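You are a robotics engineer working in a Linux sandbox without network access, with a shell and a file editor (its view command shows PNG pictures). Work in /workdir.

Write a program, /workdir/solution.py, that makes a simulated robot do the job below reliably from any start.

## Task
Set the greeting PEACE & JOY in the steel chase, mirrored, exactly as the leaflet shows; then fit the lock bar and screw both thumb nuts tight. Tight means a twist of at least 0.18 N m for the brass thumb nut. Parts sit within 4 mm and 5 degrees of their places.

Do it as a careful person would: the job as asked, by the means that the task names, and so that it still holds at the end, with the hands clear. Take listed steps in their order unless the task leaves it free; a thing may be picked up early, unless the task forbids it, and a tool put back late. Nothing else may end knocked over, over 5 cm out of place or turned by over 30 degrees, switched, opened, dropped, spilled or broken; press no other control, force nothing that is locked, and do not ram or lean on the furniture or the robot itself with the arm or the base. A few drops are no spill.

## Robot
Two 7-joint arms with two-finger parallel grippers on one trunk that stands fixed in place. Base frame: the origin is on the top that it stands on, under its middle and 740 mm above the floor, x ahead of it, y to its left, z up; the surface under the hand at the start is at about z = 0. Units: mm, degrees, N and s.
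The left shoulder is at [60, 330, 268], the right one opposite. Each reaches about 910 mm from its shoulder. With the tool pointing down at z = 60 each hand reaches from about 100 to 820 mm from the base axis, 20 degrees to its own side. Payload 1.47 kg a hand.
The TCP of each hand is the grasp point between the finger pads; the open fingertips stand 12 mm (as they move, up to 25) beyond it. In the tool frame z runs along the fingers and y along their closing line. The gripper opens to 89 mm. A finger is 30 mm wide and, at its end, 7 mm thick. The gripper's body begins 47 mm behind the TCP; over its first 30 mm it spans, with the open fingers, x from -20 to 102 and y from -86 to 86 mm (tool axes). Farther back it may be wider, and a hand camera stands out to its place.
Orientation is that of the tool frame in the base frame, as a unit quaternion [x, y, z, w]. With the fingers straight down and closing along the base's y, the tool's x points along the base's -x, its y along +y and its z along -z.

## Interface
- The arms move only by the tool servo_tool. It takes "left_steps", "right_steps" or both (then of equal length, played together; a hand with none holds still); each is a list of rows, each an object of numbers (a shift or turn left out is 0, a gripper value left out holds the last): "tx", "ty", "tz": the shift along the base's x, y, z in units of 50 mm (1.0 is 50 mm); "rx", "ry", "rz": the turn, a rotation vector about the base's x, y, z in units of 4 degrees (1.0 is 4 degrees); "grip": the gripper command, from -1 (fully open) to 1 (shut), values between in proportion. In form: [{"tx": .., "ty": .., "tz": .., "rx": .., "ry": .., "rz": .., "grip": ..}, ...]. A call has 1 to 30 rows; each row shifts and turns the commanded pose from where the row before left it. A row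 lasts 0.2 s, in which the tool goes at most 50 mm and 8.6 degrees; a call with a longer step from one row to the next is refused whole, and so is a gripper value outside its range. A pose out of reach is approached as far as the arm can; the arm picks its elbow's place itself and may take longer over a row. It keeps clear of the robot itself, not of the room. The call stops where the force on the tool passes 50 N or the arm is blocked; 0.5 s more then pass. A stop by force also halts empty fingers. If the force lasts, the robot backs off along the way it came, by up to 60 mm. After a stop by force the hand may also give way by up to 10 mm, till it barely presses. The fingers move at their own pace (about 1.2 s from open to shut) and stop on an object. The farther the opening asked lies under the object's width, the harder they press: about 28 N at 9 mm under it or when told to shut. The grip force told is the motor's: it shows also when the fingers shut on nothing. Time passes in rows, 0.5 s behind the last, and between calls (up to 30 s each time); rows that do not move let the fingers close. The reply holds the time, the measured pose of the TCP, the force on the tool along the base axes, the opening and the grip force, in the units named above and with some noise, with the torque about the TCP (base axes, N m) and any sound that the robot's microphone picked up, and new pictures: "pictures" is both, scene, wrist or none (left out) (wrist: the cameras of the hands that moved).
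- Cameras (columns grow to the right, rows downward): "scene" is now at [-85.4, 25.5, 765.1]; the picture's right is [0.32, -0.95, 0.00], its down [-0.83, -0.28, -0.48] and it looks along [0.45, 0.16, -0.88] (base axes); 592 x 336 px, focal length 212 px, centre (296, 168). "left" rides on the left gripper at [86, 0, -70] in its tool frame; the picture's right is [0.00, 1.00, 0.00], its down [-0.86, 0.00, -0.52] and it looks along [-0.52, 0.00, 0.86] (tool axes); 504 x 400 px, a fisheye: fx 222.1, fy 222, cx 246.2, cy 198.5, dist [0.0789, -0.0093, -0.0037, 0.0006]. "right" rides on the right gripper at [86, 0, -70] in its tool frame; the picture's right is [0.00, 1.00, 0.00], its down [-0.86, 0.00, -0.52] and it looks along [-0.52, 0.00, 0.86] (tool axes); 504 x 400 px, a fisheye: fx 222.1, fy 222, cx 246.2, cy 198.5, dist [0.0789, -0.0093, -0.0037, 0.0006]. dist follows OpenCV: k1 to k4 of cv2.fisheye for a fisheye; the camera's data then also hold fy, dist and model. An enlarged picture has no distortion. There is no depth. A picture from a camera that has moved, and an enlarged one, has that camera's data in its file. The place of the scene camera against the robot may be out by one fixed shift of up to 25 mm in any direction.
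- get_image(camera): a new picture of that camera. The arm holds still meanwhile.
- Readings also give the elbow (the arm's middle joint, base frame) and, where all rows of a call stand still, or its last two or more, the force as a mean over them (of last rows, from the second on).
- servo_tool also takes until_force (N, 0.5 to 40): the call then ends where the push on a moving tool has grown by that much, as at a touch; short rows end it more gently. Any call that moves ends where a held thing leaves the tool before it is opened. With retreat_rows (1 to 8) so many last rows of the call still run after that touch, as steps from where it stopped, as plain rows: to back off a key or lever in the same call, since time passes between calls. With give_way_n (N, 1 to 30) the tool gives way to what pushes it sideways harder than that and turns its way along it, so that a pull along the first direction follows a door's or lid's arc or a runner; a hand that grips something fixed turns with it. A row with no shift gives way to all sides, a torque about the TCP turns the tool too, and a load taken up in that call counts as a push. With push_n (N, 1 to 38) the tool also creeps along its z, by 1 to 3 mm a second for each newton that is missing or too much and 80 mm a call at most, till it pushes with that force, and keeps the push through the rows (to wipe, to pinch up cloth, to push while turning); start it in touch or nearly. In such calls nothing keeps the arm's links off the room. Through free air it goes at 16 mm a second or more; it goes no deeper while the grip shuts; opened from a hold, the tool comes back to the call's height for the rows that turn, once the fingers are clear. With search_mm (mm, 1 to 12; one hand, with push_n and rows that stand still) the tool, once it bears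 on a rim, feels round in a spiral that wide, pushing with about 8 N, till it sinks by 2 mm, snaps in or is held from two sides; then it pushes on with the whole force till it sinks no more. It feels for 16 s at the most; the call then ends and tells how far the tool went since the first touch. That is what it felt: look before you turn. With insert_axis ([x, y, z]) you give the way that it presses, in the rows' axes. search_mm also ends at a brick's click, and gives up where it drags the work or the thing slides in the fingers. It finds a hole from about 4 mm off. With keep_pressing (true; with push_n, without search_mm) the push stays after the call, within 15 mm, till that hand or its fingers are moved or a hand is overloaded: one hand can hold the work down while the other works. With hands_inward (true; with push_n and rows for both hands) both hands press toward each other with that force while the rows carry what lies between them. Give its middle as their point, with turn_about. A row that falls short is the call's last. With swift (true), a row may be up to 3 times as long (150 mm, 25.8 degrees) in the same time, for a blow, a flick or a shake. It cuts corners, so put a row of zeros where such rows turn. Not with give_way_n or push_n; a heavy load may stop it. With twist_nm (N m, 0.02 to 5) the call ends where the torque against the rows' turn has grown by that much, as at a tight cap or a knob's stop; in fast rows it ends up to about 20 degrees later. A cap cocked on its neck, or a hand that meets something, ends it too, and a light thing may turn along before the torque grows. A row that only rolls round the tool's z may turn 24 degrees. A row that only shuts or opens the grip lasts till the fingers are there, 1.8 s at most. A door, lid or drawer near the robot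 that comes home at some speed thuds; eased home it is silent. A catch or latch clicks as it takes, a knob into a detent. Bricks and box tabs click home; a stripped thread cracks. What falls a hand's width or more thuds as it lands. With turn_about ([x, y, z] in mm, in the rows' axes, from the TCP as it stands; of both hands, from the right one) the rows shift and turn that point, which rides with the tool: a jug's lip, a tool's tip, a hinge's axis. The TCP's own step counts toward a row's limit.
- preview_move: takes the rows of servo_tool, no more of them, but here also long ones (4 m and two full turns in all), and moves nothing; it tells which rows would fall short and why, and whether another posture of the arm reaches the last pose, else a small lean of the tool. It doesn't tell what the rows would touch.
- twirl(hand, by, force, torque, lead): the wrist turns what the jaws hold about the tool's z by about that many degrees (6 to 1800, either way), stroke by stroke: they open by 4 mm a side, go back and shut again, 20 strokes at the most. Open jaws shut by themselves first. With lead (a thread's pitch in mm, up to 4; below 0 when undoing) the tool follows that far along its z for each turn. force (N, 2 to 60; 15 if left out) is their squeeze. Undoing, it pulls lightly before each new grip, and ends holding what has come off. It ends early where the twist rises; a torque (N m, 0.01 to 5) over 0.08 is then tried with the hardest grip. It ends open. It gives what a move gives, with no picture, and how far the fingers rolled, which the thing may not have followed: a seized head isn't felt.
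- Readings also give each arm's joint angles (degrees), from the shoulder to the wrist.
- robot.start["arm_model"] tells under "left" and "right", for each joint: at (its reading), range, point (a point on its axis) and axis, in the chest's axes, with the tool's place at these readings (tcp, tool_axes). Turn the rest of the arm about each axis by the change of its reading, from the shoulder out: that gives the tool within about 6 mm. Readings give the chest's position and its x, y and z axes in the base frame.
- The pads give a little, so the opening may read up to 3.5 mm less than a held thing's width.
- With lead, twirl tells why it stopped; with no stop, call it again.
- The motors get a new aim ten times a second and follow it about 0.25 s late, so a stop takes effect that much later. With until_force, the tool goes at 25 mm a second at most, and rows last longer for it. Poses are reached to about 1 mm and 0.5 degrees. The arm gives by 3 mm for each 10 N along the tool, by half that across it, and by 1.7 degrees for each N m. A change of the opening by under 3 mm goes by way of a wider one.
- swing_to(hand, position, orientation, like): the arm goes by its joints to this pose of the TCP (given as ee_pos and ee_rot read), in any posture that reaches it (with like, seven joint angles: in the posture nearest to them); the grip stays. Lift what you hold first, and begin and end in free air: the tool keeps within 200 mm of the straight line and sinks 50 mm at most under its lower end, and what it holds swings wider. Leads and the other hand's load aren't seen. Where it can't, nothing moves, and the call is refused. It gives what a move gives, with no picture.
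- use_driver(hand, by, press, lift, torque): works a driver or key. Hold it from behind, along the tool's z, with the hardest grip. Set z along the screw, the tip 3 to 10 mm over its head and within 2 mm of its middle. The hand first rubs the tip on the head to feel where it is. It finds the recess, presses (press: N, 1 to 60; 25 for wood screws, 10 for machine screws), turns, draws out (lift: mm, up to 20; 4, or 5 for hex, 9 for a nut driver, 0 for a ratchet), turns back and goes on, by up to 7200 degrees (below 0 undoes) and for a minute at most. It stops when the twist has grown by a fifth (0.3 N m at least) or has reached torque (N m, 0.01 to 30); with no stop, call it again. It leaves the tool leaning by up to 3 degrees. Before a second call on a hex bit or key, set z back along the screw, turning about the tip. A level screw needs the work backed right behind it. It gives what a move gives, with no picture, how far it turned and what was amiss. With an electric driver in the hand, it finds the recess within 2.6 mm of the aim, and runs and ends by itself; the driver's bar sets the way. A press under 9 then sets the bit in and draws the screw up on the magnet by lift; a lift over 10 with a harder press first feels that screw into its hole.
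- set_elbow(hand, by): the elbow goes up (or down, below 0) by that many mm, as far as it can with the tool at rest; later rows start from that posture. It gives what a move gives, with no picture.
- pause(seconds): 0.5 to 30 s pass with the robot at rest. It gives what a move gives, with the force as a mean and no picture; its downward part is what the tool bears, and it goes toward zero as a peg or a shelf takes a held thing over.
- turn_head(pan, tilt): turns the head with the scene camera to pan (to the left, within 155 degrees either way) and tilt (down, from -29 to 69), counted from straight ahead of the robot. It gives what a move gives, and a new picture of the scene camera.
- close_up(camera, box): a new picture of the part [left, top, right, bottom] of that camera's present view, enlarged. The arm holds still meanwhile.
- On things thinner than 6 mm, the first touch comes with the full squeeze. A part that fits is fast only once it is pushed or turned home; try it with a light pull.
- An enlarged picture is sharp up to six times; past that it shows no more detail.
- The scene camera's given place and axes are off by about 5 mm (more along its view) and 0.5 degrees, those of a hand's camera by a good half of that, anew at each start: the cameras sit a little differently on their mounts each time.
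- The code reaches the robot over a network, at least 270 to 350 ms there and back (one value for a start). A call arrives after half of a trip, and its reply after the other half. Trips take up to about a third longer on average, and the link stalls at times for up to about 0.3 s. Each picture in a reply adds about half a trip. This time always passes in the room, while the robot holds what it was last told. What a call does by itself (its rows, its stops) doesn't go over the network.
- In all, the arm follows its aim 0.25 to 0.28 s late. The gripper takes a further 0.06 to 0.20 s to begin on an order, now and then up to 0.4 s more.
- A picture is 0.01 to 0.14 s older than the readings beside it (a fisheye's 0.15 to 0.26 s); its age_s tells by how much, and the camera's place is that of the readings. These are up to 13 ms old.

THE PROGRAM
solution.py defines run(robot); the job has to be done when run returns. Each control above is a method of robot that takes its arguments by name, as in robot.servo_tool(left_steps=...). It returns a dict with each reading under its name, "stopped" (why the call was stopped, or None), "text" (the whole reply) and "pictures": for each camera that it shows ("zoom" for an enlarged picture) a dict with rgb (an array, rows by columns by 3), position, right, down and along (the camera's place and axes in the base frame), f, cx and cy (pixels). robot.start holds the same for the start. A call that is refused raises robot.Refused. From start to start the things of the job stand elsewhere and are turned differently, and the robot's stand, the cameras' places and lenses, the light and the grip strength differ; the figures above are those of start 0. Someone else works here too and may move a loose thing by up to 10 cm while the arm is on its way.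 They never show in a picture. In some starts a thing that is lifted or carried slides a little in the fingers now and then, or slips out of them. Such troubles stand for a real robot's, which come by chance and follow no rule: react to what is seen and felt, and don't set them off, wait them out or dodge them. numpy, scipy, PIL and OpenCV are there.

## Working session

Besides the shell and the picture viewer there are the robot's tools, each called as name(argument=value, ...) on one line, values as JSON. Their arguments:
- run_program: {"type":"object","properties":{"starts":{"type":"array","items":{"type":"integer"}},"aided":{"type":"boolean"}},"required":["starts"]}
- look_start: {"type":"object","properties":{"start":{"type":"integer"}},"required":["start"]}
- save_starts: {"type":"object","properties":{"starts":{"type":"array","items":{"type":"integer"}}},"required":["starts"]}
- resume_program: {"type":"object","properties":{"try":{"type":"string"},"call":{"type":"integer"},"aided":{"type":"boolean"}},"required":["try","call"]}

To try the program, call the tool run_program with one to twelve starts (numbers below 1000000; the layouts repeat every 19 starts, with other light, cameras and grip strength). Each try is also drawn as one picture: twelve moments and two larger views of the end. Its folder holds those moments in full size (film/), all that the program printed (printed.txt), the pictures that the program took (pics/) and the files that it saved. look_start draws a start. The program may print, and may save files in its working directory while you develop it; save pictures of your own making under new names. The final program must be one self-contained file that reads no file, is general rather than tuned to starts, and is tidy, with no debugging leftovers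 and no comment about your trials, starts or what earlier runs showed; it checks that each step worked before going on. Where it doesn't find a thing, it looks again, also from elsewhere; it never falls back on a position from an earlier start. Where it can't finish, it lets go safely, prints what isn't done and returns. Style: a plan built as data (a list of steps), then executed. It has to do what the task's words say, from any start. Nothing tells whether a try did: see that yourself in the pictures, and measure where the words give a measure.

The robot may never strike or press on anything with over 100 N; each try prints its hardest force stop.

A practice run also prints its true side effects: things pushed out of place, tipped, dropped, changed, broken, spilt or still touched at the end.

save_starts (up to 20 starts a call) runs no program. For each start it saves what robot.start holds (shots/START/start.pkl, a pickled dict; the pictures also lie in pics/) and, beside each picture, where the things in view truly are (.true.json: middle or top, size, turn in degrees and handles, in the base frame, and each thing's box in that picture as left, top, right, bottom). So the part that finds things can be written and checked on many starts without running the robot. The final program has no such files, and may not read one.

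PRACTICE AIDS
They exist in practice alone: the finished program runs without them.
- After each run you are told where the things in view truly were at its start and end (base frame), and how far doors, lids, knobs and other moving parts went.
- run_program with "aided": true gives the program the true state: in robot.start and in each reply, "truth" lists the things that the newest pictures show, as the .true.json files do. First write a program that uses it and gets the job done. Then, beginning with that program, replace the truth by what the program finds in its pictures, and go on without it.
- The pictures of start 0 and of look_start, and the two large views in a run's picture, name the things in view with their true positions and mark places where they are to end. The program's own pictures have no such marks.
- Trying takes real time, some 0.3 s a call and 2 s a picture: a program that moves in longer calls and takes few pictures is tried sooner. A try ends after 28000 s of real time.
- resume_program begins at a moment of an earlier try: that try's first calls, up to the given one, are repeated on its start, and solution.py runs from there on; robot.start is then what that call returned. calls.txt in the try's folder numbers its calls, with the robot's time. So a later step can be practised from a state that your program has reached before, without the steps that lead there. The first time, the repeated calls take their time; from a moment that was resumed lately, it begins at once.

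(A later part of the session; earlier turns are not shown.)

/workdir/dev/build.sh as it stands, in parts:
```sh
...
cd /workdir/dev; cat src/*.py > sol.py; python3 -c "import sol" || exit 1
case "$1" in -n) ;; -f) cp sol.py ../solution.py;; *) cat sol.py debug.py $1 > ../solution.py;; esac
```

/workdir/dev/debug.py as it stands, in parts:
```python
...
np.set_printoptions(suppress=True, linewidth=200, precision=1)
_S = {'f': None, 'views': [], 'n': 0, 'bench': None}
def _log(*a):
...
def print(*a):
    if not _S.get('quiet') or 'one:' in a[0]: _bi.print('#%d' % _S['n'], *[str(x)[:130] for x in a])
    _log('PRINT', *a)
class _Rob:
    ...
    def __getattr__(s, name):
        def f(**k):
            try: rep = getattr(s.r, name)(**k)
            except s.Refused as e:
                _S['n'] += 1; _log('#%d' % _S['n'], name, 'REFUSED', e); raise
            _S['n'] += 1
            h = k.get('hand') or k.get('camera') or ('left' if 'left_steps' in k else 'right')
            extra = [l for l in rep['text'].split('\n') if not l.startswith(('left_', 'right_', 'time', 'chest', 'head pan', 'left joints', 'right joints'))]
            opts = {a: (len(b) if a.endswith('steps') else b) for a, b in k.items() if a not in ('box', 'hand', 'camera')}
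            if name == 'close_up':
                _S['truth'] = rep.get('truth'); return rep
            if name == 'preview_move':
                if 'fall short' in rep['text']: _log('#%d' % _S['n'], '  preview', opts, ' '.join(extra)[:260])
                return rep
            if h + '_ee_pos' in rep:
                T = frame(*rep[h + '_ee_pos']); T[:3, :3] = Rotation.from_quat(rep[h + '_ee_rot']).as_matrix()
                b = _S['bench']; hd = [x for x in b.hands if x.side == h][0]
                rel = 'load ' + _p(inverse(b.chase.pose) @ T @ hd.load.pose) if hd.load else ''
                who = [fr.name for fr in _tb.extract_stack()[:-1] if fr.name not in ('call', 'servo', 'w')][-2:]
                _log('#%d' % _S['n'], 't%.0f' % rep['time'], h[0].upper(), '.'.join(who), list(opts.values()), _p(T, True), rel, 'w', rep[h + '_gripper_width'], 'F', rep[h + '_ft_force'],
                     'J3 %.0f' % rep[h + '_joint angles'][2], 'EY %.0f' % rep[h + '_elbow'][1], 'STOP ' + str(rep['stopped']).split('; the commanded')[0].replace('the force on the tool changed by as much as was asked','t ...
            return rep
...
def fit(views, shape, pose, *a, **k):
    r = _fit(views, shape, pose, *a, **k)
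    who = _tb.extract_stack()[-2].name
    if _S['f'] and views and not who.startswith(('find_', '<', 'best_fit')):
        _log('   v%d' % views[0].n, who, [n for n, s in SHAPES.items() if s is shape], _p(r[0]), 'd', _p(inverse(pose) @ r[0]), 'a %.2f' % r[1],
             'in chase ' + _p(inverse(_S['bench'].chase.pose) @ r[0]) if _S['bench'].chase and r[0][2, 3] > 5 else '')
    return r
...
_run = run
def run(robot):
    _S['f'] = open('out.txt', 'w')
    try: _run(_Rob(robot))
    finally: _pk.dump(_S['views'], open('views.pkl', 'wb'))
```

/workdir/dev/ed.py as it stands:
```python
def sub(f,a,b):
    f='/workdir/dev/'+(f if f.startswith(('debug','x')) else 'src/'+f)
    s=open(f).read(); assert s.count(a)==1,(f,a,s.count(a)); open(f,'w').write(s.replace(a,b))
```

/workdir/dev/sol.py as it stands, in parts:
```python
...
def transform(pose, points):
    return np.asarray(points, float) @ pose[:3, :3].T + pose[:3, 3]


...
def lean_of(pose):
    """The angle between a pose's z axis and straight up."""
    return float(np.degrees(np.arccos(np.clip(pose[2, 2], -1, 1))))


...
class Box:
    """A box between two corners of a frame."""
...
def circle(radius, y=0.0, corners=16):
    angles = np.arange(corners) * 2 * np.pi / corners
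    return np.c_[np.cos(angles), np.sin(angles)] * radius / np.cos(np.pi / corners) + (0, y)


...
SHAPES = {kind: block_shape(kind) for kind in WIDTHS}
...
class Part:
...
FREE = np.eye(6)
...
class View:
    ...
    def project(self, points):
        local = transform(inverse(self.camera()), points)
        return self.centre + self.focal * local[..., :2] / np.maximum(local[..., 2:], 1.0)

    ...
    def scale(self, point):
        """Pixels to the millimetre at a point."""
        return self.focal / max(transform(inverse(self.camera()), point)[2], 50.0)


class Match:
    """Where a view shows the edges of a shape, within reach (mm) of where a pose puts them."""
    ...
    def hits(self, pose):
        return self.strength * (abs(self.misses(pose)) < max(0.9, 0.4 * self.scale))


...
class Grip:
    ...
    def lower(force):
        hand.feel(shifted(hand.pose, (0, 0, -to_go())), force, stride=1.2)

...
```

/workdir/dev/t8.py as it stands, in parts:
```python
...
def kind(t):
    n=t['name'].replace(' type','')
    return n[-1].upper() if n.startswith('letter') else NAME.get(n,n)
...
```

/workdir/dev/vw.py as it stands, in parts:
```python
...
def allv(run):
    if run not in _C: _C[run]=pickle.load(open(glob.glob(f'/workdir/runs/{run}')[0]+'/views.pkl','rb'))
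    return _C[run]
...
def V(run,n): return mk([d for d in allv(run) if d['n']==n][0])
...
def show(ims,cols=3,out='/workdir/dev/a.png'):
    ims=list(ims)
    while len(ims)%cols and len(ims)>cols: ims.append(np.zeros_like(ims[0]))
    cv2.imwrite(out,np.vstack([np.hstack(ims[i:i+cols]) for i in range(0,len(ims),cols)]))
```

run_program(starts=[10,11,12], aided=true)

```text
start 10: the program ran to its end; ended at 773 s after 570 calls; force stops 0; side effects: none; picture: runs/012_start10/film.png
truly, at the start (base frame, mm): steel type chase middle [229.0, 274.0, 16.0], turned -64.0 degrees; red star type middle [205.0, 16.0, 12.0], turned -90.0 degrees; letter e type middle [242.0, 464.0, 12.0], turned -69.0 degrees; letter c type middle [454.0, 94.0, 12.0], turned -83.0 degrees; letter a type middle [260.0, 565.0, 12.0], turned -82.0 degrees; letter e type middle [309.0, 70.0, 12.0], turned -82.0 degrees; letter p type middle [336.0, 461.0, 12.0], turned -105.0 degrees; red star type middle [328.0, 565.0, 12.0], turned -55.0 degrees; grey spacer middle [413.0, 438.0, 10.0], turned -83.0 degrees; green tree type middle [340.0, -15.0, 12.0], turned -78.0 degrees; letter y type middle [143.0, 486.0, 12.0], turned -104.0 degrees; letter o type middle [232.0, 82.0, 12.0], turned -118.0 degrees; letter j type middle [289.0, 514.0, 12.0], turned -88.0 degrees; ampersand type middle [381.0, 216.0, 12.0], turned -100.0 degrees; grey spacer middle [366.0, 86.0, 10.0], turned -83.0 degrees; alloy lock bar middle [377.0, 338.0, 6.0], turned 4.0 degrees
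truly, at the end (base frame, mm): steel type chase middle [229.0, 274.0, 16.0], turned -64.0 degrees; red star type middle [170.0, 129.0, 12.0], turned -180.0 degrees; letter e type middle [242.0, 464.0, 12.0], turned -69.0 degrees; letter c type middle [262.0, 272.0, 20.0], turned -64.0 degrees; letter a type middle [361.0, 482.0, 12.0], turned 174.0 degrees; letter e type middle [251.0, 295.0, 20.0], turned -64.0 degrees; letter p type middle [340.0, 443.0, 12.0], turned -71.0 degrees; red star type middle [239.0, 319.0, 20.0], turned -64.0 degrees; grey spacer middle [413.0, 438.0, 10.0], turned -83.0 degrees; green tree type middle [340.0, -15.0, 12.0], turned -78.0 degrees; letter y type middle [143.0, 486.0, 12.0], turned -104.0 degrees; letter o type middle [232.0, 82.0, 12.0], turned -118.0 degrees; letter j type middle [288.0, 515.0, 12.0], turned -87.0 degrees; ampersand type middle [381.0, 216.0, 12.0], turned -99.0 degrees; grey spacer middle [366.0, 86.0, 10.0], turned -83.0 degrees; alloy lock bar middle [377.0, 338.0, 6.0], turned 4.0 degrees
solution.py:1431: UserWarning: Gimbal lock detected. Setting third angle to zero since it is not possible to uniquely determine all angles.
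  pose, agreement = fit(views, part.shape, part.pose, freedoms, hiders=self.obstacles(part)[2:])
#570 Not done: find the chase and all parts; set A as block 4 of line 1; set E as block 5 of line 1; set P as block 6 of line 1; set star as bloc

start 11: the program ran to its end; ended at 5198 s after 4229 calls; force stops 0; side effects: none; picture: runs/012_start11/film.png
truly, at the start (base frame, mm): steel type chase middle [296.0, 251.0, 16.0], turned -95.0 degrees; red star type middle [222.0, -34.0, 12.0], turned -124.0 degrees; letter e type middle [183.0, 443.0, 12.0], turned -76.0 degrees; letter c type middle [413.0, 45.0, 12.0], turned -83.0 degrees; letter a type middle [353.0, 498.0, 12.0], turned -95.0 degrees; letter e type middle [287.0, -1.0, 12.0], turned -117.0 degrees; letter p type middle [182.0, 393.0, 12.0], turned -99.0 degrees; red star type middle [359.0, 560.0, 12.0], turned -112.0 degrees; grey spacer middle [345.0, 444.0, 10.0], turned -108.0 degrees; green tree type middle [357.0, 8.0, 12.0], turned -79.0 degrees; letter y type middle [227.0, 501.0, 12.0], turned -121.0 degrees; letter o type middle [187.0, 82.0, 12.0], turned -88.0 degrees; letter j type middle [240.0, 556.0, 12.0], turned -97.0 degrees; ampersand type middle [175.0, 156.0, 12.0], turned -96.0 degrees; grey spacer middle [351.0, 65.0, 10.0], turned -81.0 degrees; alloy lock bar middle [432.0, 319.0, 6.0], turned -4.0 degrees
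truly, at the end (base frame, mm): steel type chase middle [296.0, 251.0, 16.0], turned -95.0 degrees; red star type middle [222.0, -34.0, 12.0], turned -124.0 degrees; letter e type middle [183.0, 443.0, 12.0], turned -76.0 degrees; letter c type middle [413.0, 45.0, 12.0], turned -83.0 degrees; letter a type middle [353.0, 498.0, 12.0], turned -95.0 degrees; letter e type middle [287.0, -1.0, 12.0], turned -117.0 degrees; letter p type middle [182.0, 393.0, 12.0], turned -99.0 degrees; red star type middle [441.0, 520.0, 15.0], turned -99.0 degrees; grey spacer middle [345.0, 444.0, 10.0], turned -108.0 degrees; green tree type middle [357.0, 8.0, 12.0], turned -79.0 degrees; letter y type middle [227.0, 501.0, 12.0], turned -121.0 degrees; letter o type middle [187.0, 82.0, 12.0], turned -88.0 degrees; letter j type middle [240.0, 556.0, 12.0], turned -97.0 degrees; ampersand type middle [175.0, 156.0, 12.0], turned -96.0 degrees; grey spacer middle [351.0, 65.0, 10.0], turned -81.0 degrees; alloy lock bar middle [432.0, 319.0, 6.0], turned -4.0 degrees
solution.py:1431: UserWarning: Gimbal lock detected. Setting third angle to zero since it is not possible to uniquely determine all angles.
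  pose, agreement = fit(views, part.shape, part.pose, freedoms, hiders=self.obstacles(part)[2:])
solution.py:1035: UserWarning: Gimbal lock detected. Setting third angle to zero since it is not possible to uniquely determine all angles.
  reply = control(**arguments)
#4229 Not done: stand up what has fallen; set star as block 1 of line 1; set E as block 2 of line 1; set C as block 3 of line 1; set A as block 4

start 12: the program ran to its end; ended at 829 s after 580 calls; force stops 0; side effects: none; picture: runs/012_start12/film.png
truly, at the start (base frame, mm): steel type chase middle [239.0, 259.0, 16.0], turned -100.0 degrees; red star type middle [209.0, 9.0, 12.0], turned -112.0 degrees; letter e type middle [289.0, 426.0, 12.0], turned -98.0 degrees; letter c type middle [409.0, 21.0, 12.0], turned -89.0 degrees; letter a type middle [264.0, 566.0, 12.0], turned -104.0 degrees; letter e type middle [351.0, -20.0, 12.0], turned -73.0 degrees; letter p type middle [281.0, 470.0, 12.0], turned -90.0 degrees; red star type middle [465.0, 430.0, 12.0], turned -90.0 degrees; grey spacer middle [347.0, 457.0, 10.0], turned -96.0 degrees; green tree type middle [284.0, -39.0, 12.0], turned -54.0 degrees; letter y type middle [187.0, 548.0, 12.0], turned -105.0 degrees; letter o type middle [283.0, 87.0, 12.0], turned -79.0 degrees; letter j type middle [195.0, 473.0, 12.0], turned -88.0 degrees; ampersand type middle [345.0, 72.0, 12.0], turned -73.0 degrees; grey spacer middle [388.0, 148.0, 10.0], turned -89.0 degrees; alloy lock bar middle [456.0, 319.0, 6.0], turned -12.0 degrees
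truly, at the end (base frame, mm): steel type chase middle [239.0, 259.0, 16.0], turned -100.0 degrees; red star type middle [216.0, 85.0, 12.0], turned -170.0 degrees; letter e type middle [278.0, 317.0, 20.0], turned -100.0 degrees; letter c type middle [274.0, 293.0, 20.0], turned -100.0 degrees; letter a type middle [272.0, 405.0, 18.0], turned 11.0 degrees; letter e type middle [357.0, -3.0, 12.0], turned -75.0 degrees; letter p type middle [281.0, 470.0, 12.0], turned -90.0 degrees; red star type middle [283.0, 343.0, 20.0], turned -100.0 degrees; grey spacer middle [347.0, 457.0, 10.0], turned -96.0 degrees; green tree type middle [284.0, -39.0, 12.0], turned -54.0 degrees; letter y type middle [187.0, 548.0, 12.0], turned -105.0 degrees; letter o type middle [283.0, 87.0, 12.0], turned -79.0 degrees; letter j type middle [195.0, 473.0, 12.0], turned -88.0 degrees; ampersand type middle [345.0, 72.0, 12.0], turned -72.0 degrees; grey spacer middle [390.0, 147.0, 10.0], turned -88.0 degrees; alloy lock bar middle [456.0, 319.0, 6.0], turned -12.0 degrees
solution.py:1431: UserWarning: Gimbal lock detected. Setting third angle to zero since it is not possible to uniquely determine all angles.
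  pose, agreement = fit(views, part.shape, part.pose, freedoms, hiders=self.obstacles(part)[2:])
solution.py:1035: UserWarning: Gimbal lock detected. Setting third angle to zero since it is not possible to uniquely determine all angles.
  reply = control(**arguments)
#580 Not done: stand up what has fallen; set A as block 4 of line 1; set E as block 5 of line 1; set P as block 6 of line 1; set star as block 7
```

```bash
cd /workdir; for s in 10 11 12; do echo "=== $s"; grep "PRINT\|FALLEN" runs/012_start$s/out.txt | grep -v "slipped out" | head -14 | cut -c1-190; done; cd dev; python3 - <<'E'
from vw import *
d=[d for d in allv('012_start12') if 'fallen' in d][0]; print(d['truth'][:2])
E
```

```text
=== 10
   FALLEN [80, 85, 91] star [230.5 168.4  15. ] ('(206.6 146.3 25.0|-91.6 7.9 -166.1)', 'lean 164', 'in chase', '(105.6 -76.2 25.0|-27.3 7.9 -166.1)')
PRINT stand up what has fallen: the star is not where it should be
   FALLEN [133, 139, 145] star [169.1 129.2  15. ] ('(170.5 129.3 15.3|-13.6 -89.1 -154.2)', 'lean 91', 'in chase', '(105.4 -116.1 15.3|50.8 -89.1 -154.2)')
PRINT set C as block 3 of line 1: the fingers met something beside the C
PRINT set C as block 3 of line 1: the fingers met something beside the C
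PRINT set C as block 3 of line 1: the fingers met something beside the C
   FALLEN [438, 443, 449] A [303.8 491.2  15. ] ('(359.4 488.9 29.3|83.9 33.5 179.4)', 'lean 146', 'in chase', '(-136.8 210.1 29.3|148.2 33.5 179.4)')
PRINT stand up what has fallen: the A is not where it should be
   FALLEN [468, 473, 479] A [358.8 482.5  15. ] ('(360.6 490.6 26.7|-5.2 -2.6 141.7)', 'lean 142', 'in chase', '(-137.8 212.0 26.7|59.1 -2.6 141.7)')
PRINT stand up what has fallen: the A is not where it should be
   FALLEN [496, 501, 507] A [360.4 483.5  15. ] ('(361.2 490.9 22.7|-5.7 -2.3 132.8)', 'lean 133', 'in chase', '(-137.8 212.7 22.7|58.5 -2.3 132.8)')
PRINT stand up what has fallen: the A is not where it should be
   FALLEN [522, 527, 532] A [360.7 482.5  15. ] ('(361.9 490.8 27.1|174.6 -1.8 -142.2)', 'lean 142', 'in chase', '(-137.4 213.2 27.1|-121.2 -1.8 -142.2)')
PRINT stand up what has fallen: the A is not where it should be
=== 11
   FALLEN [78, 83, 88] star [368.1 438.6  15. ] ('(377.8 440.5 14.8|4.4 89.8 -1.7)', 'lean 90', 'in chase', '(-195.8 65.7 14.8|99.1 89.8 -1.7)')
PRINT stand up what has fallen: the star is not where it should be
   FALLEN [108, 113, 118] star [388.7 441.8  15. ] ('(439.1 513.9 14.7|171.9 89.4 166.8)', 'lean 91', 'in chase', '(-273.9 120.9 14.7|-93.4 89.4 166.8)')
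PRINT stand up what has fallen: the star is not where it should be
   FALLEN [162, 167, 172] star [440. 519.  15.] ('(447.6 519.3 14.6|-123.2 -89.4 127.2)', 'lean 90', 'in chase', '(-280.0 128.9 14.6|-28.5 -89.4 127.2)')
PRINT stand up what has fallen: the star is not where it should be
   FALLEN [210, 215, 221] star [439.9 520.   15. ] ('(439.8 519.4 22.7|-116.7 0.6 -179.9)', 'lean 179', 'in chase', '(-279.5 121.1 22.7|-22.0 0.6 -179.9)')
PRINT Not done: stand up what has fallen; set star as block 1 of line 1; set E as block 2 of line 1; set C as block 3 of line 1; set A as block 4 of line 1; set E as block 5 of line 1; set P
=== 12
   FALLEN [84, 89, 95] star [273.3 270.9  15. ] False
   FALLEN [206, 212, 218] star [230.  88.  12.] ('(236.7 94.4 22.8|-91.6 -0.8 -179.8)', 'lean 179', 'in chase', '(163.0 25.3 22.8|8.2 -0.8 -179.8)')
PRINT set C as block 3 of line 1: the fingers met something beside the C
   FALLEN [541, 546, 552] A [315.5 379.6  15. ] ('(269.2 416.5 17.7|11.6 0.5 90.6)', 'lean 91', 'in chase', '(-160.8 2.3 17.7|111.6 0.5 90.6)')
PRINT stand up what has fallen: the left hand did not arrive: stopped in row 3 (left hand): the arm was blocked (arm near the robot's body); the commanded pose is now the measured one
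PRINT stand up what has fallen: the left hand did not arrive: stopped in row 1 (left hand): the arm was blocked (arm near the robot's body); the commanded pose is now the measured one
PRINT stand up what has fallen: the left hand did not arrive: stopped in row 1 (left hand): the arm was blocked (arm near the robot's body); the commanded pose is now the measured one
PRINT stand up what has fallen: the left hand did not arrive: stopped in row 1 (left hand): the arm was blocked (arm near the robot's body); the commanded pose is now the measured one
PRINT stand up what has fallen: the left hand did not arrive: stopped in row 1 (left hand): the arm was blocked (arm near the robot's body); the commanded pose is now the measured one
PRINT stand up what has fallen: the left hand did not arrive: stopped in row 1 (left hand): the arm was blocked (arm near the robot's body); the commanded pose is now the measured one
PRINT Not done: stand up what has fallen; set A as block 4 of line 1; set E as block 5 of line 1; set P as block 6 of line 1; set star as block 7 of line 1; set spacer as block 1 of line 2; 
[{'name': 'steel type chase', 'centre': [239.0, 259.0, 16.0], 'size': [246.0, 128.0, 32.0], 'yaw': -100.0, 'tilt': 0, 'foot_top_z': [0.0, 32.0]}, {'name': 'red star type', 'centre': [237.0, 94.0, 12.0], 'size': [30.0, 36.0, 23.0], 'yaw': 88.0, 'tilt': 180, 'foot_top_z': [0.0, 23.0]}]
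```

```bash
cd /workdir/dev; python3 - <<'E'
from ed import sub
sub('debug.py',"            try: rep = getattr(s.r, name)(**k)\n","            if _S['n'] > _S.get('cap', 1600) or _tm.time() - _S['t0'] > _S.get('secs', 1200): raise SystemExit('capped')\n            try: rep = getattr(s.r, name)(**k)\n")
sub('debug.py',"'bench': None}","'bench': None, 't0': _tm.time()}\nimport warnings as _w; _w.simplefilter('ignore', UserWarning)")
sub('debug.py',"    try: _run(_Rob(robot))\n","    try: _run(_Rob(robot))\n    except SystemExit: _bi.print('capped')\n")
E
cat >> vw.py <<'E'
import warnings; warnings.simplefilter('ignore')
NAMES={'star':'red star','tree':'green tree','spacer':'grey spacer','&':'ampersand','bar':'alloy','nut':'brass'}
def tru(d,kind,pt):
    c=[t for t in d['truth'] if t['name'].startswith(NAMES.get(kind,'letter '+kind.lower()+' '))]
    c=[t for t in c if all(k!=kind or np.linalg.norm(Part(k,p).middle-t['centre'])>8 for k,p in d['fitted']+d['loose'])]
    return min(c,key=lambda t:np.linalg.norm(t['centre']-pt)) if c else None
def falls(pat):
    for r in sorted(glob.glob('/workdir/runs/'+pat)):
        run=r.split('/')[-1]
        for d in allv(run):
            if 'fallen' in d:
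                f=d['fallen']; yield run,d,f,[V(run,n) for n in f['ns']],[Box(*b) for b in f['boxes']],tru(d,f['kind'],f['point'])
def crop(v,pt,r,size,items=(),hiders=()):
    c0=v.project(np.array(pt,float)); z=size/(2*r*v.scale(np.array(pt,float)))
    im=cv2.warpAffine(v.rgb[...,::-1],np.array([[z,0,size/2-z*c0[0]],[0,z,size/2-z*c0[1]]]),(size,size),flags=cv2.INTER_CUBIC).clip(0,255).astype(np.uint8)
    for k,q in items:
        if q is None: continue
        m=Match(v,SHAPES[k],q,1.2,[*v.fingers,*hiders])
        if len(m.points):
            for u,hh in zip(v.project(transform(q,m.points)),m.hits(q)): cv2.circle(im,tuple(((u-c0)*z+size/2).round().astype(int).tolist()),1,(0,int(255*hh),int(255*(1-hh))),-1)
    return im
E
cat > q.py <<'E'
from vw import *
ims=[]
for i,(run,d,f,vs,boxes,t) in enumerate(falls('012*')):
    r=f['result']
    a=r is not None and fit(vs,SHAPES[f['kind']],r,FREE,hiders=boxes)[1]
    print(i,run,d['n'],f['kind'],t and (t['centre'],t['yaw'],t['tilt']),r is not None and (Part(f['kind'],r).middle,round(lean_of(r))),'%.2f'%a)
    if i in (0,2,3,7,8,9,11,13): ims+=[crop(v,t['centre'] if t else f['point'],45,240,[(f['kind'],r)],boxes) for v in vs]
show(ims,6)
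E
python3 q.py
```

```text
0 012_start10 91 star ([209.0, 148.0, 17.0], -91.0, 17) (array([209.39, 147.78,  13.95]), 164) 0.94
1 012_start10 145 star ([182.0, 132.0, 15.0], 12.0, 90) (array([181.75, 131.7 ,  15.17]), 91) 0.78
2 012_start10 449 A ([361.0, 482.0, 12.0], 174.0, 180) (array([358.8 , 482.54,  19.74]), 146) 0.49
3 012_start10 479 A ([361.0, 482.0, 12.0], 174.0, 180) (array([360.39, 483.5 ,  17.67]), 142) 0.47
4 012_start10 507 A ([361.0, 482.0, 12.0], 174.0, 180) (array([360.67, 482.46,  14.92]), 133) 0.49
5 012_start10 532 A ([361.0, 482.0, 12.0], 174.0, 180) (array([360.93, 483.81,  18.05]), 142) 0.54
6 012_start10 559 A ([361.0, 482.0, 12.0], 174.0, 180) (array([360.94, 483.72,  17.37]), 142) 0.47
7 012_start11 88 star ([389.0, 442.0, 15.0], -73.0, 90) (array([389.19, 441.75,  14.85]), 90) 0.55
8 012_start11 118 star ([450.0, 515.0, 15.0], -166.0, 90) (array([450.59, 514.9 ,  14.63]), 91) 0.71
9 012_start11 172 star ([440.0, 519.0, 15.0], -176.0, 90) (array([436.15, 518.51,  14.52]), 90) 0.61
10 012_start11 221 star None (array([439.85, 519.52,  11.23]), 179) 0.94
11 012_start12 95 star ([237.0, 94.0, 12.0], 88.0, 180) False 0.00
12 012_start12 218 star ([237.0, 94.0, 12.0], 88.0, 180) (array([236.73,  94.22,  11.28]), 179) 0.94
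13 012_start12 552 A ([272.0, 405.0, 18.0], 11.0, 90) (array([271.51, 405.25,  17.62]), 91) 0.73
```

View /workdir/dev/a.png

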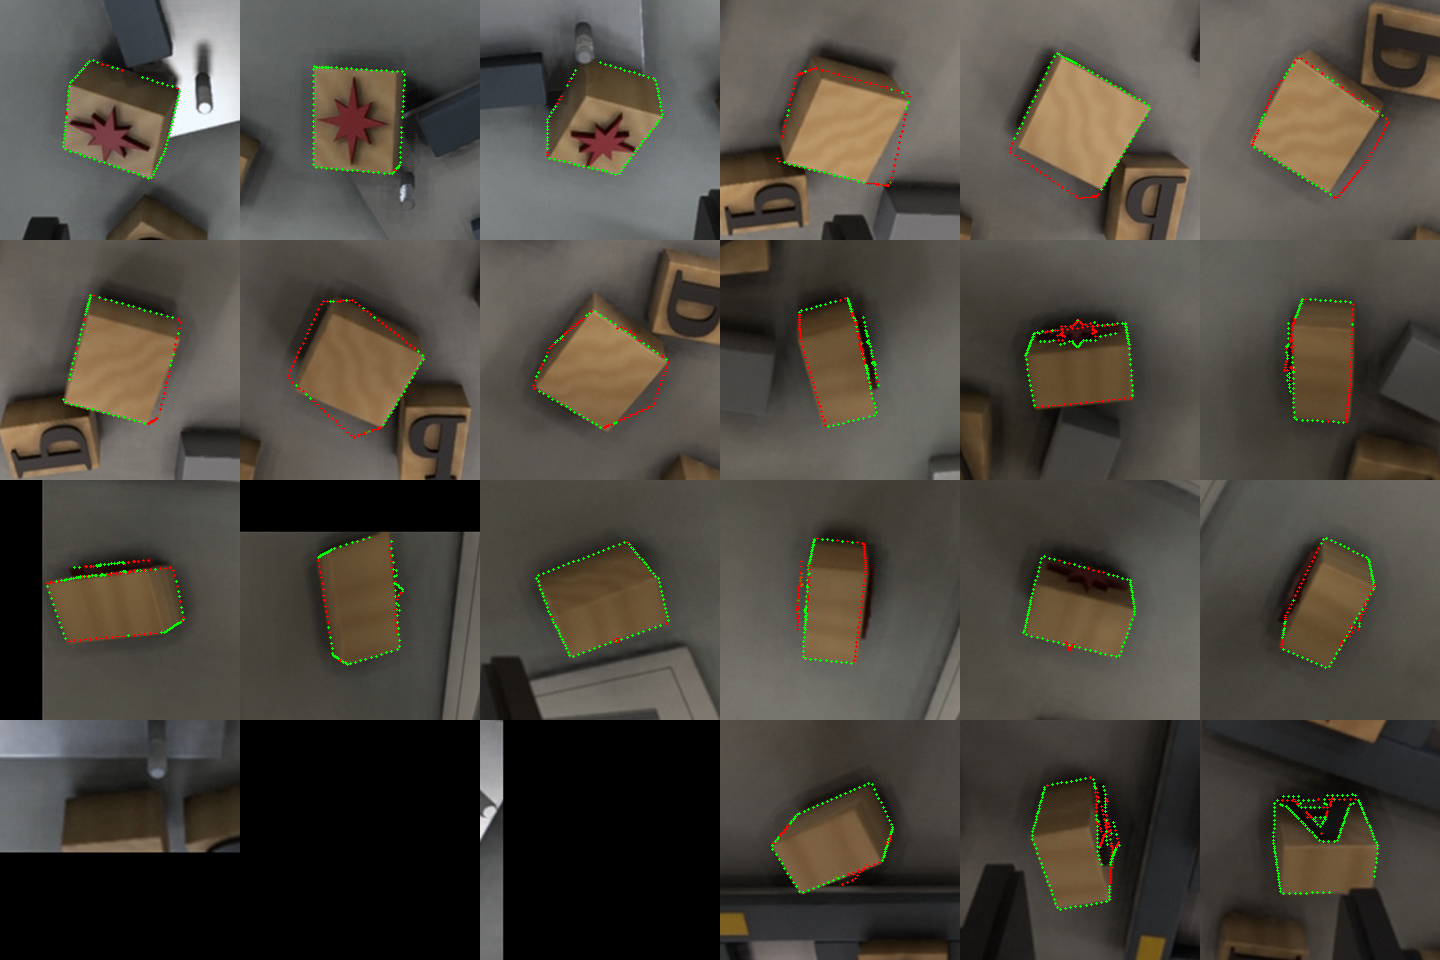

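```bash
cd /workdir; grep -B4 "fingers met" runs/012_start10/out.txt runs/012_start12/out.txt -h | grep -v "PRINT\|^--" | cut -c1-150; grep -B14 -m1 "was blocked" runs/012_start12/out.txt | cut -c1-260; grep -A3 -m1 "PRINT.*was blocked" runs/012_start12/out.txt | cut -c1-200
```

```text
   v304 sees ['C'] (372.4 178.1 0.0|-74.0 0.0 0.0) d (-0.2 -0.1 0.0|-0.2 0.0 0.0) a 0.95 
#305 t412 L move._servo2 [3] (374.5 173.9 61.4|105.6 -0.0 0.2)  w 44.8 F [0.1, 0.8, 0.0] J3 -13 EY 318  
#306 t413 L move._servo2 [1] (373.5 173.4 58.6|106.3 -0.0 0.2)  w 44.8 F [-0.3, 0.0, -0.8] J3 -13 EY 315  
#307 t415 L feel._servo2 [6, 3.0] (373.5 173.8 43.7|106.2 -0.0 0.2)  w 45.3 F [0.7, 0.6, -0.2] J3 -13 EY 309 STOP stopped in row 6 (left hand): touch 
#333 t446 L grip._servo2 [1] (373.3 172.7 125.7|105.8 0.1 0.2)  w 44.8 F [0.3, 0.4, -0.2] J3 -12 EY 352  
   v334 sees ['C'] (372.4 178.1 0.0|-74.0 0.0 0.0) d (-0.4 -0.2 0.0|-0.1 0.0 0.0) a 0.96 
#335 t448 L move._servo2 [3] (373.4 174.5 58.6|105.8 -0.0 0.3)  w 44.8 F [0.4, 0.0, 0.1] J3 -12 EY 319  
#336 t450 L feel._servo2 [6, 3.0] (374.5 173.9 43.5|105.8 -0.1 -0.3)  w 44.8 F [-0.8, -0.4, 1.2] J3 -12 EY 306 STOP stopped in row 6 (left hand): touc
   v363 sees ['C'] (372.4 178.1 0.0|-74.0 0.0 0.0) d (-0.3 -0.1 0.0|0.0 0.0 0.0) a 0.95 
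#364 t482 L move._servo2 [3] (373.0 173.1 61.3|105.8 -0.2 -0.1)  w 44.7 F [-0.3, 0.0, 0.2] J3 -8 EY 317  
#365 t483 L move._servo2 [1] (374.0 173.9 60.2|106.5 0.4 -0.3)  w 44.7 F [-0.8, 0.0, 0.1] J3 -8 EY 318  
#366 t485 L feel._servo2 [7, 3.0] (375.2 174.0 43.5|105.9 -0.1 -0.3)  w 44.7 F [0.0, 0.5, 1.1] J3 -8 EY 308 STOP stopped in row 7 (left hand): touch 
   v466 sees ['C'] (345.3 173.4 0.0|-75.4 0.0 0.0) d (0.0 -0.1 0.0|-0.1 0.0 0.0) a 0.98 
#467 t679 L move._servo2 [3] (347.0 170.6 60.9|104.4 0.2 0.0)  w 45.3 F [0.2, 0.5, 0.7] J3 14 EY 314  
#468 t680 L move._servo2 [1] (346.9 168.5 59.8|104.4 0.2 -0.1)  w 45.3 F [-0.3, 0.0, 0.2] J3 14 EY 316  
#469 t683 L feel._servo2 [7, 3.0] (346.6 168.4 41.1|104.8 0.3 -0.2)  w 45.3 F [0.0, 0.0, 0.3] J3 14 EY 310 STOP stopped in row 7 (left hand): touch 
#536 t770 L go.raise_elbow [200] (313.6 378.9 229.9|-100.1 0.1 0.1)  w 49.3 F [0.3, -0.4, 0.9] J3 9 EY 260  left hand out of reach, approached as far as the arm can: row 1
#538 t773 L grip._servo2 [1] (313.6 379.0 230.1|-100.1 0.2 0.1)  w 49.3 F [-0.5, -0.6, 0.3] J3 9 EY 260  
#540 t775 L move._servo2 [3] (316.2 381.3 135.6|-100.2 -0.0 -0.3)  w 49.3 F [-0.8, 0.8, -0.5] J3 11 EY 272  
#542 t776 L grip._servo2 [1] (316.1 380.5 136.1|-100.2 -0.0 -0.2)  w 49.3 F [-0.6, -0.2, -0.5] J3 11 EY 273  
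#544 t779 L move._servo2 [6] (315.6 380.1 135.8|-143.6 0.1 -0.2)  w 49.3 F [0.2, 0.2, 0.1] J3 2 EY 301  
#545 t781 L move._servo2 [5] (316.3 379.6 135.6|179.9 -0.2 0.0)  w 49.3 F [0.5, -0.2, 0.4] J3 -6 EY 322  
#547 t782 L grip._servo2 [1] (316.2 379.6 135.4|-179.9 -0.3 -0.1)  w 49.3 F [-0.2, -0.4, -0.9] J3 -6 EY 322  
#549 t785 L move._servo2 [6] (315.4 378.7 135.3|136.4 0.1 0.1)  w 49.3 F [-0.6, -0.4, 0.4] J3 -15 EY 354  
#550 t787 L move._servo2 [5] (315.3 380.8 134.7|100.1 0.1 0.1)  w 49.3 F [0.2, 0.1, -0.6] J3 -23 EY 378  
#551 t788 L go.raise_elbow [200] (315.2 380.7 134.5|100.2 0.1 0.1)  w 49.3 F [-0.1, 0.2, 0.2] J3 -16 EY 353  left hand out of reach, approached as far as the arm can: row 1
   FALLEN [541, 546, 552] A [315.5 379.6  15. ] ('(269.2 416.5 17.7|11.6 0.5 90.6)', 'lean 91', 'in chase', '(-160.8 2.3 17.7|111.6 0.5 90.6)')
== stand up what has fallen cpu 87
#556 t802 L move._servo2 [8] (436.9 381.0 124.4|136.2 11.9 -0.1)  w 49.3 F [0.6, 0.2, -1.1] J3 -20 EY 350  
#557 t805 L move._servo2 [8] (439.0 347.1 108.9|-165.8 31.7 -0.6)  w 49.3 F [-0.4, 0.8, -0.1] J3 41 EY 276  
#558 t807 L move._servo2 [8] (440.2 344.7 108.8|-161.7 33.1 -0.3)  w 49.3 F [-0.2, -0.2, -0.1] J3 52 EY 259 STOP stopped in row 3 (left hand): the arm was blocked (arm near the robot's body) stops so far: 1
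PRINT stand up what has fallen: the left hand did not arrive: stopped in row 3 (left hand): the arm was blocked (arm near the robot's body); the commanded pose is now the measured one
== stand up what has fallen cpu 88
#562 t811 L move._servo2 [6] (440.1 344.5 108.8|-162.0 33.1 -0.5)  w 49.3 F [-0.2, 0.6, -0.3] J3 53 EY 259 STOP stopped in row 1 (left hand): the arm was blocked (arm near the robot's body) stops so f
PRINT stand up what has fallen: the left hand did not arrive: stopped in row 1 (left hand): the arm was blocked (arm near the robot's body); the commanded pose is now the measured one
```

```bash
cd /workdir; ls -la dev dev/src; wc -l dev/src/*; cat dev/build.sh
```

```text
dev:
total 9536
drwxr-xr-x 4 agent agent    4096 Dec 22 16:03 .
drwxr-xr-x 7 agent agent    4096 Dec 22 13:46 ..
-rw-r--r-- 1 agent agent    5001 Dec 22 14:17 W.pkl
-rw-r--r-- 1 agent agent 1244746 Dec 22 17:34 a.png
-rw-r--r-- 1 agent agent 3035312 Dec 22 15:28 b.png
-rw-r--r-- 1 agent agent    4462 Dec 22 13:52 ba.py
-rw-r--r-- 1 agent agent     784 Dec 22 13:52 ba_x.npy
-rw-r--r-- 1 agent agent    2780 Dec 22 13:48 base.py
-rwxr-xr-x 1 agent agent     258 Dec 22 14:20 build.sh
-rw-r--r-- 1 agent agent    1148 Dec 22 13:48 cam.py
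-rw-r--r-- 1 agent agent    4901 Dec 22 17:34 debug.py
-rw-r--r-- 1 agent agent     182 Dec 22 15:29 ed.py
-rw-r--r-- 1 agent agent    3245 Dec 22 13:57 glyphs.json
-rw-r--r-- 1 agent agent    1269 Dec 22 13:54 kin.py
-rw-r--r-- 1 agent agent   68275 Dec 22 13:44 lay.png
-rw-r--r-- 1 agent agent    1756 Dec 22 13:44 lay.py
-rw-r--r-- 1 agent agent     509 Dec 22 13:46 mont.py
-rw-r--r-- 1 agent agent     450 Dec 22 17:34 q.py
-rw-r--r-- 1 agent agent 2590251 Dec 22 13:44 sc.png
-rw-r--r-- 1 agent agent 2579036 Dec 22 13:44 sc2.png
-rw-r--r-- 1 agent agent   87742 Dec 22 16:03 sol.py
drwxr-xr-x 2 agent agent    4096 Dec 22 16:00 src
drwxr-xr-x 2 agent agent    4096 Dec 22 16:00 src_v1
-rw-r--r-- 1 agent agent    1159 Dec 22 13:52 t1.py
-rw-r--r-- 1 agent agent    1750 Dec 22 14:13 t10.py
-rw-r--r-- 1 agent agent     762 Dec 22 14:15 t11.py
-rw-r--r-- 1 agent agent     406 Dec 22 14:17 t12.py
-rw-r--r-- 1 agent agent     904 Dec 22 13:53 t2.py
-rw-r--r-- 1 agent agent    1414 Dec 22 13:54 t3.py
-rw-r--r-- 1 agent agent    3178 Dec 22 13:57 t4.py
-rw-r--r-- 1 agent agent     509 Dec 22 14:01 t5.py
-rw-r--r-- 1 agent agent    1704 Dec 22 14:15 t6.py
-rw-r--r-- 1 agent agent     832 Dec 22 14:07 t7.py
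-rw-r--r-- 1 agent agent    1790 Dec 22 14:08 t8.py
-rw-r--r-- 1 agent agent     933 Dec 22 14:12 t9.py
-rw-r--r-- 1 agent agent    2932 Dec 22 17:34 vw.py
-rw-r--r-- 1 agent agent     725 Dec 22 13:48 walls.py
-rw-r--r-- 1 agent agent     142 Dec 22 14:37 x1.py
-rw-r--r-- 1 agent agent    1106 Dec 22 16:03 x2.py

dev/src:
total 116
drwxr-xr-x 2 agent agent  4096 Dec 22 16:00 .
drwxr-xr-x 4 agent agent  4096 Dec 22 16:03 ..
-rw-r--r-- 1 agent agent  2112 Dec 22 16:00 10_head.py
-rw-r--r-- 1 agent agent  3164 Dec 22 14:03 15_glyphs.py
-rw-r--r-- 1 agent agent  3916 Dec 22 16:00 20_geometry.py
-rw-r--r-- 1 agent agent  8269 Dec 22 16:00 30_shapes.py
-rw-r--r-- 1 agent agent  8839 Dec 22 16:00 40_vision.py
-rw-r--r-- 1 agent agent 11015 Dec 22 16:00 45_search.py
-rw-r--r-- 1 agent agent  7465 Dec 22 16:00 47_fallen.py
-rw-r--r-- 1 agent agent  8518 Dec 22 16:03 50_hand.py
-rw-r--r-- 1 agent agent 13817 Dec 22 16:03 60_bench.py
-rw-r--r-- 1 agent agent 11533 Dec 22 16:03 70_handling.py
-rw-r--r-- 1 agent agent  9094 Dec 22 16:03 80_job.py
   52 dev/src/10_head.py
   59 dev/src/15_glyphs.py
  114 dev/src/20_geometry.py
  183 dev/src/30_shapes.py
  184 dev/src/40_vision.py
  225 dev/src/45_search.py
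  135 dev/src/47_fallen.py
  197 dev/src/50_hand.py
  285 dev/src/60_bench.py
  251 dev/src/70_handling.py
  223 dev/src/80_job.py
 1908 total
#!/bin/bash
# -n: only dev/sol.py ; -f: final (no logging) ; default: with logging
cd /workdir/dev; cat src/*.py > sol.py; python3 -c "import sol" || exit 1
case "$1" in -n) ;; -f) cp sol.py ../solution.py;; *) cat sol.py debug.py $1 > ../solution.py;; esac
```

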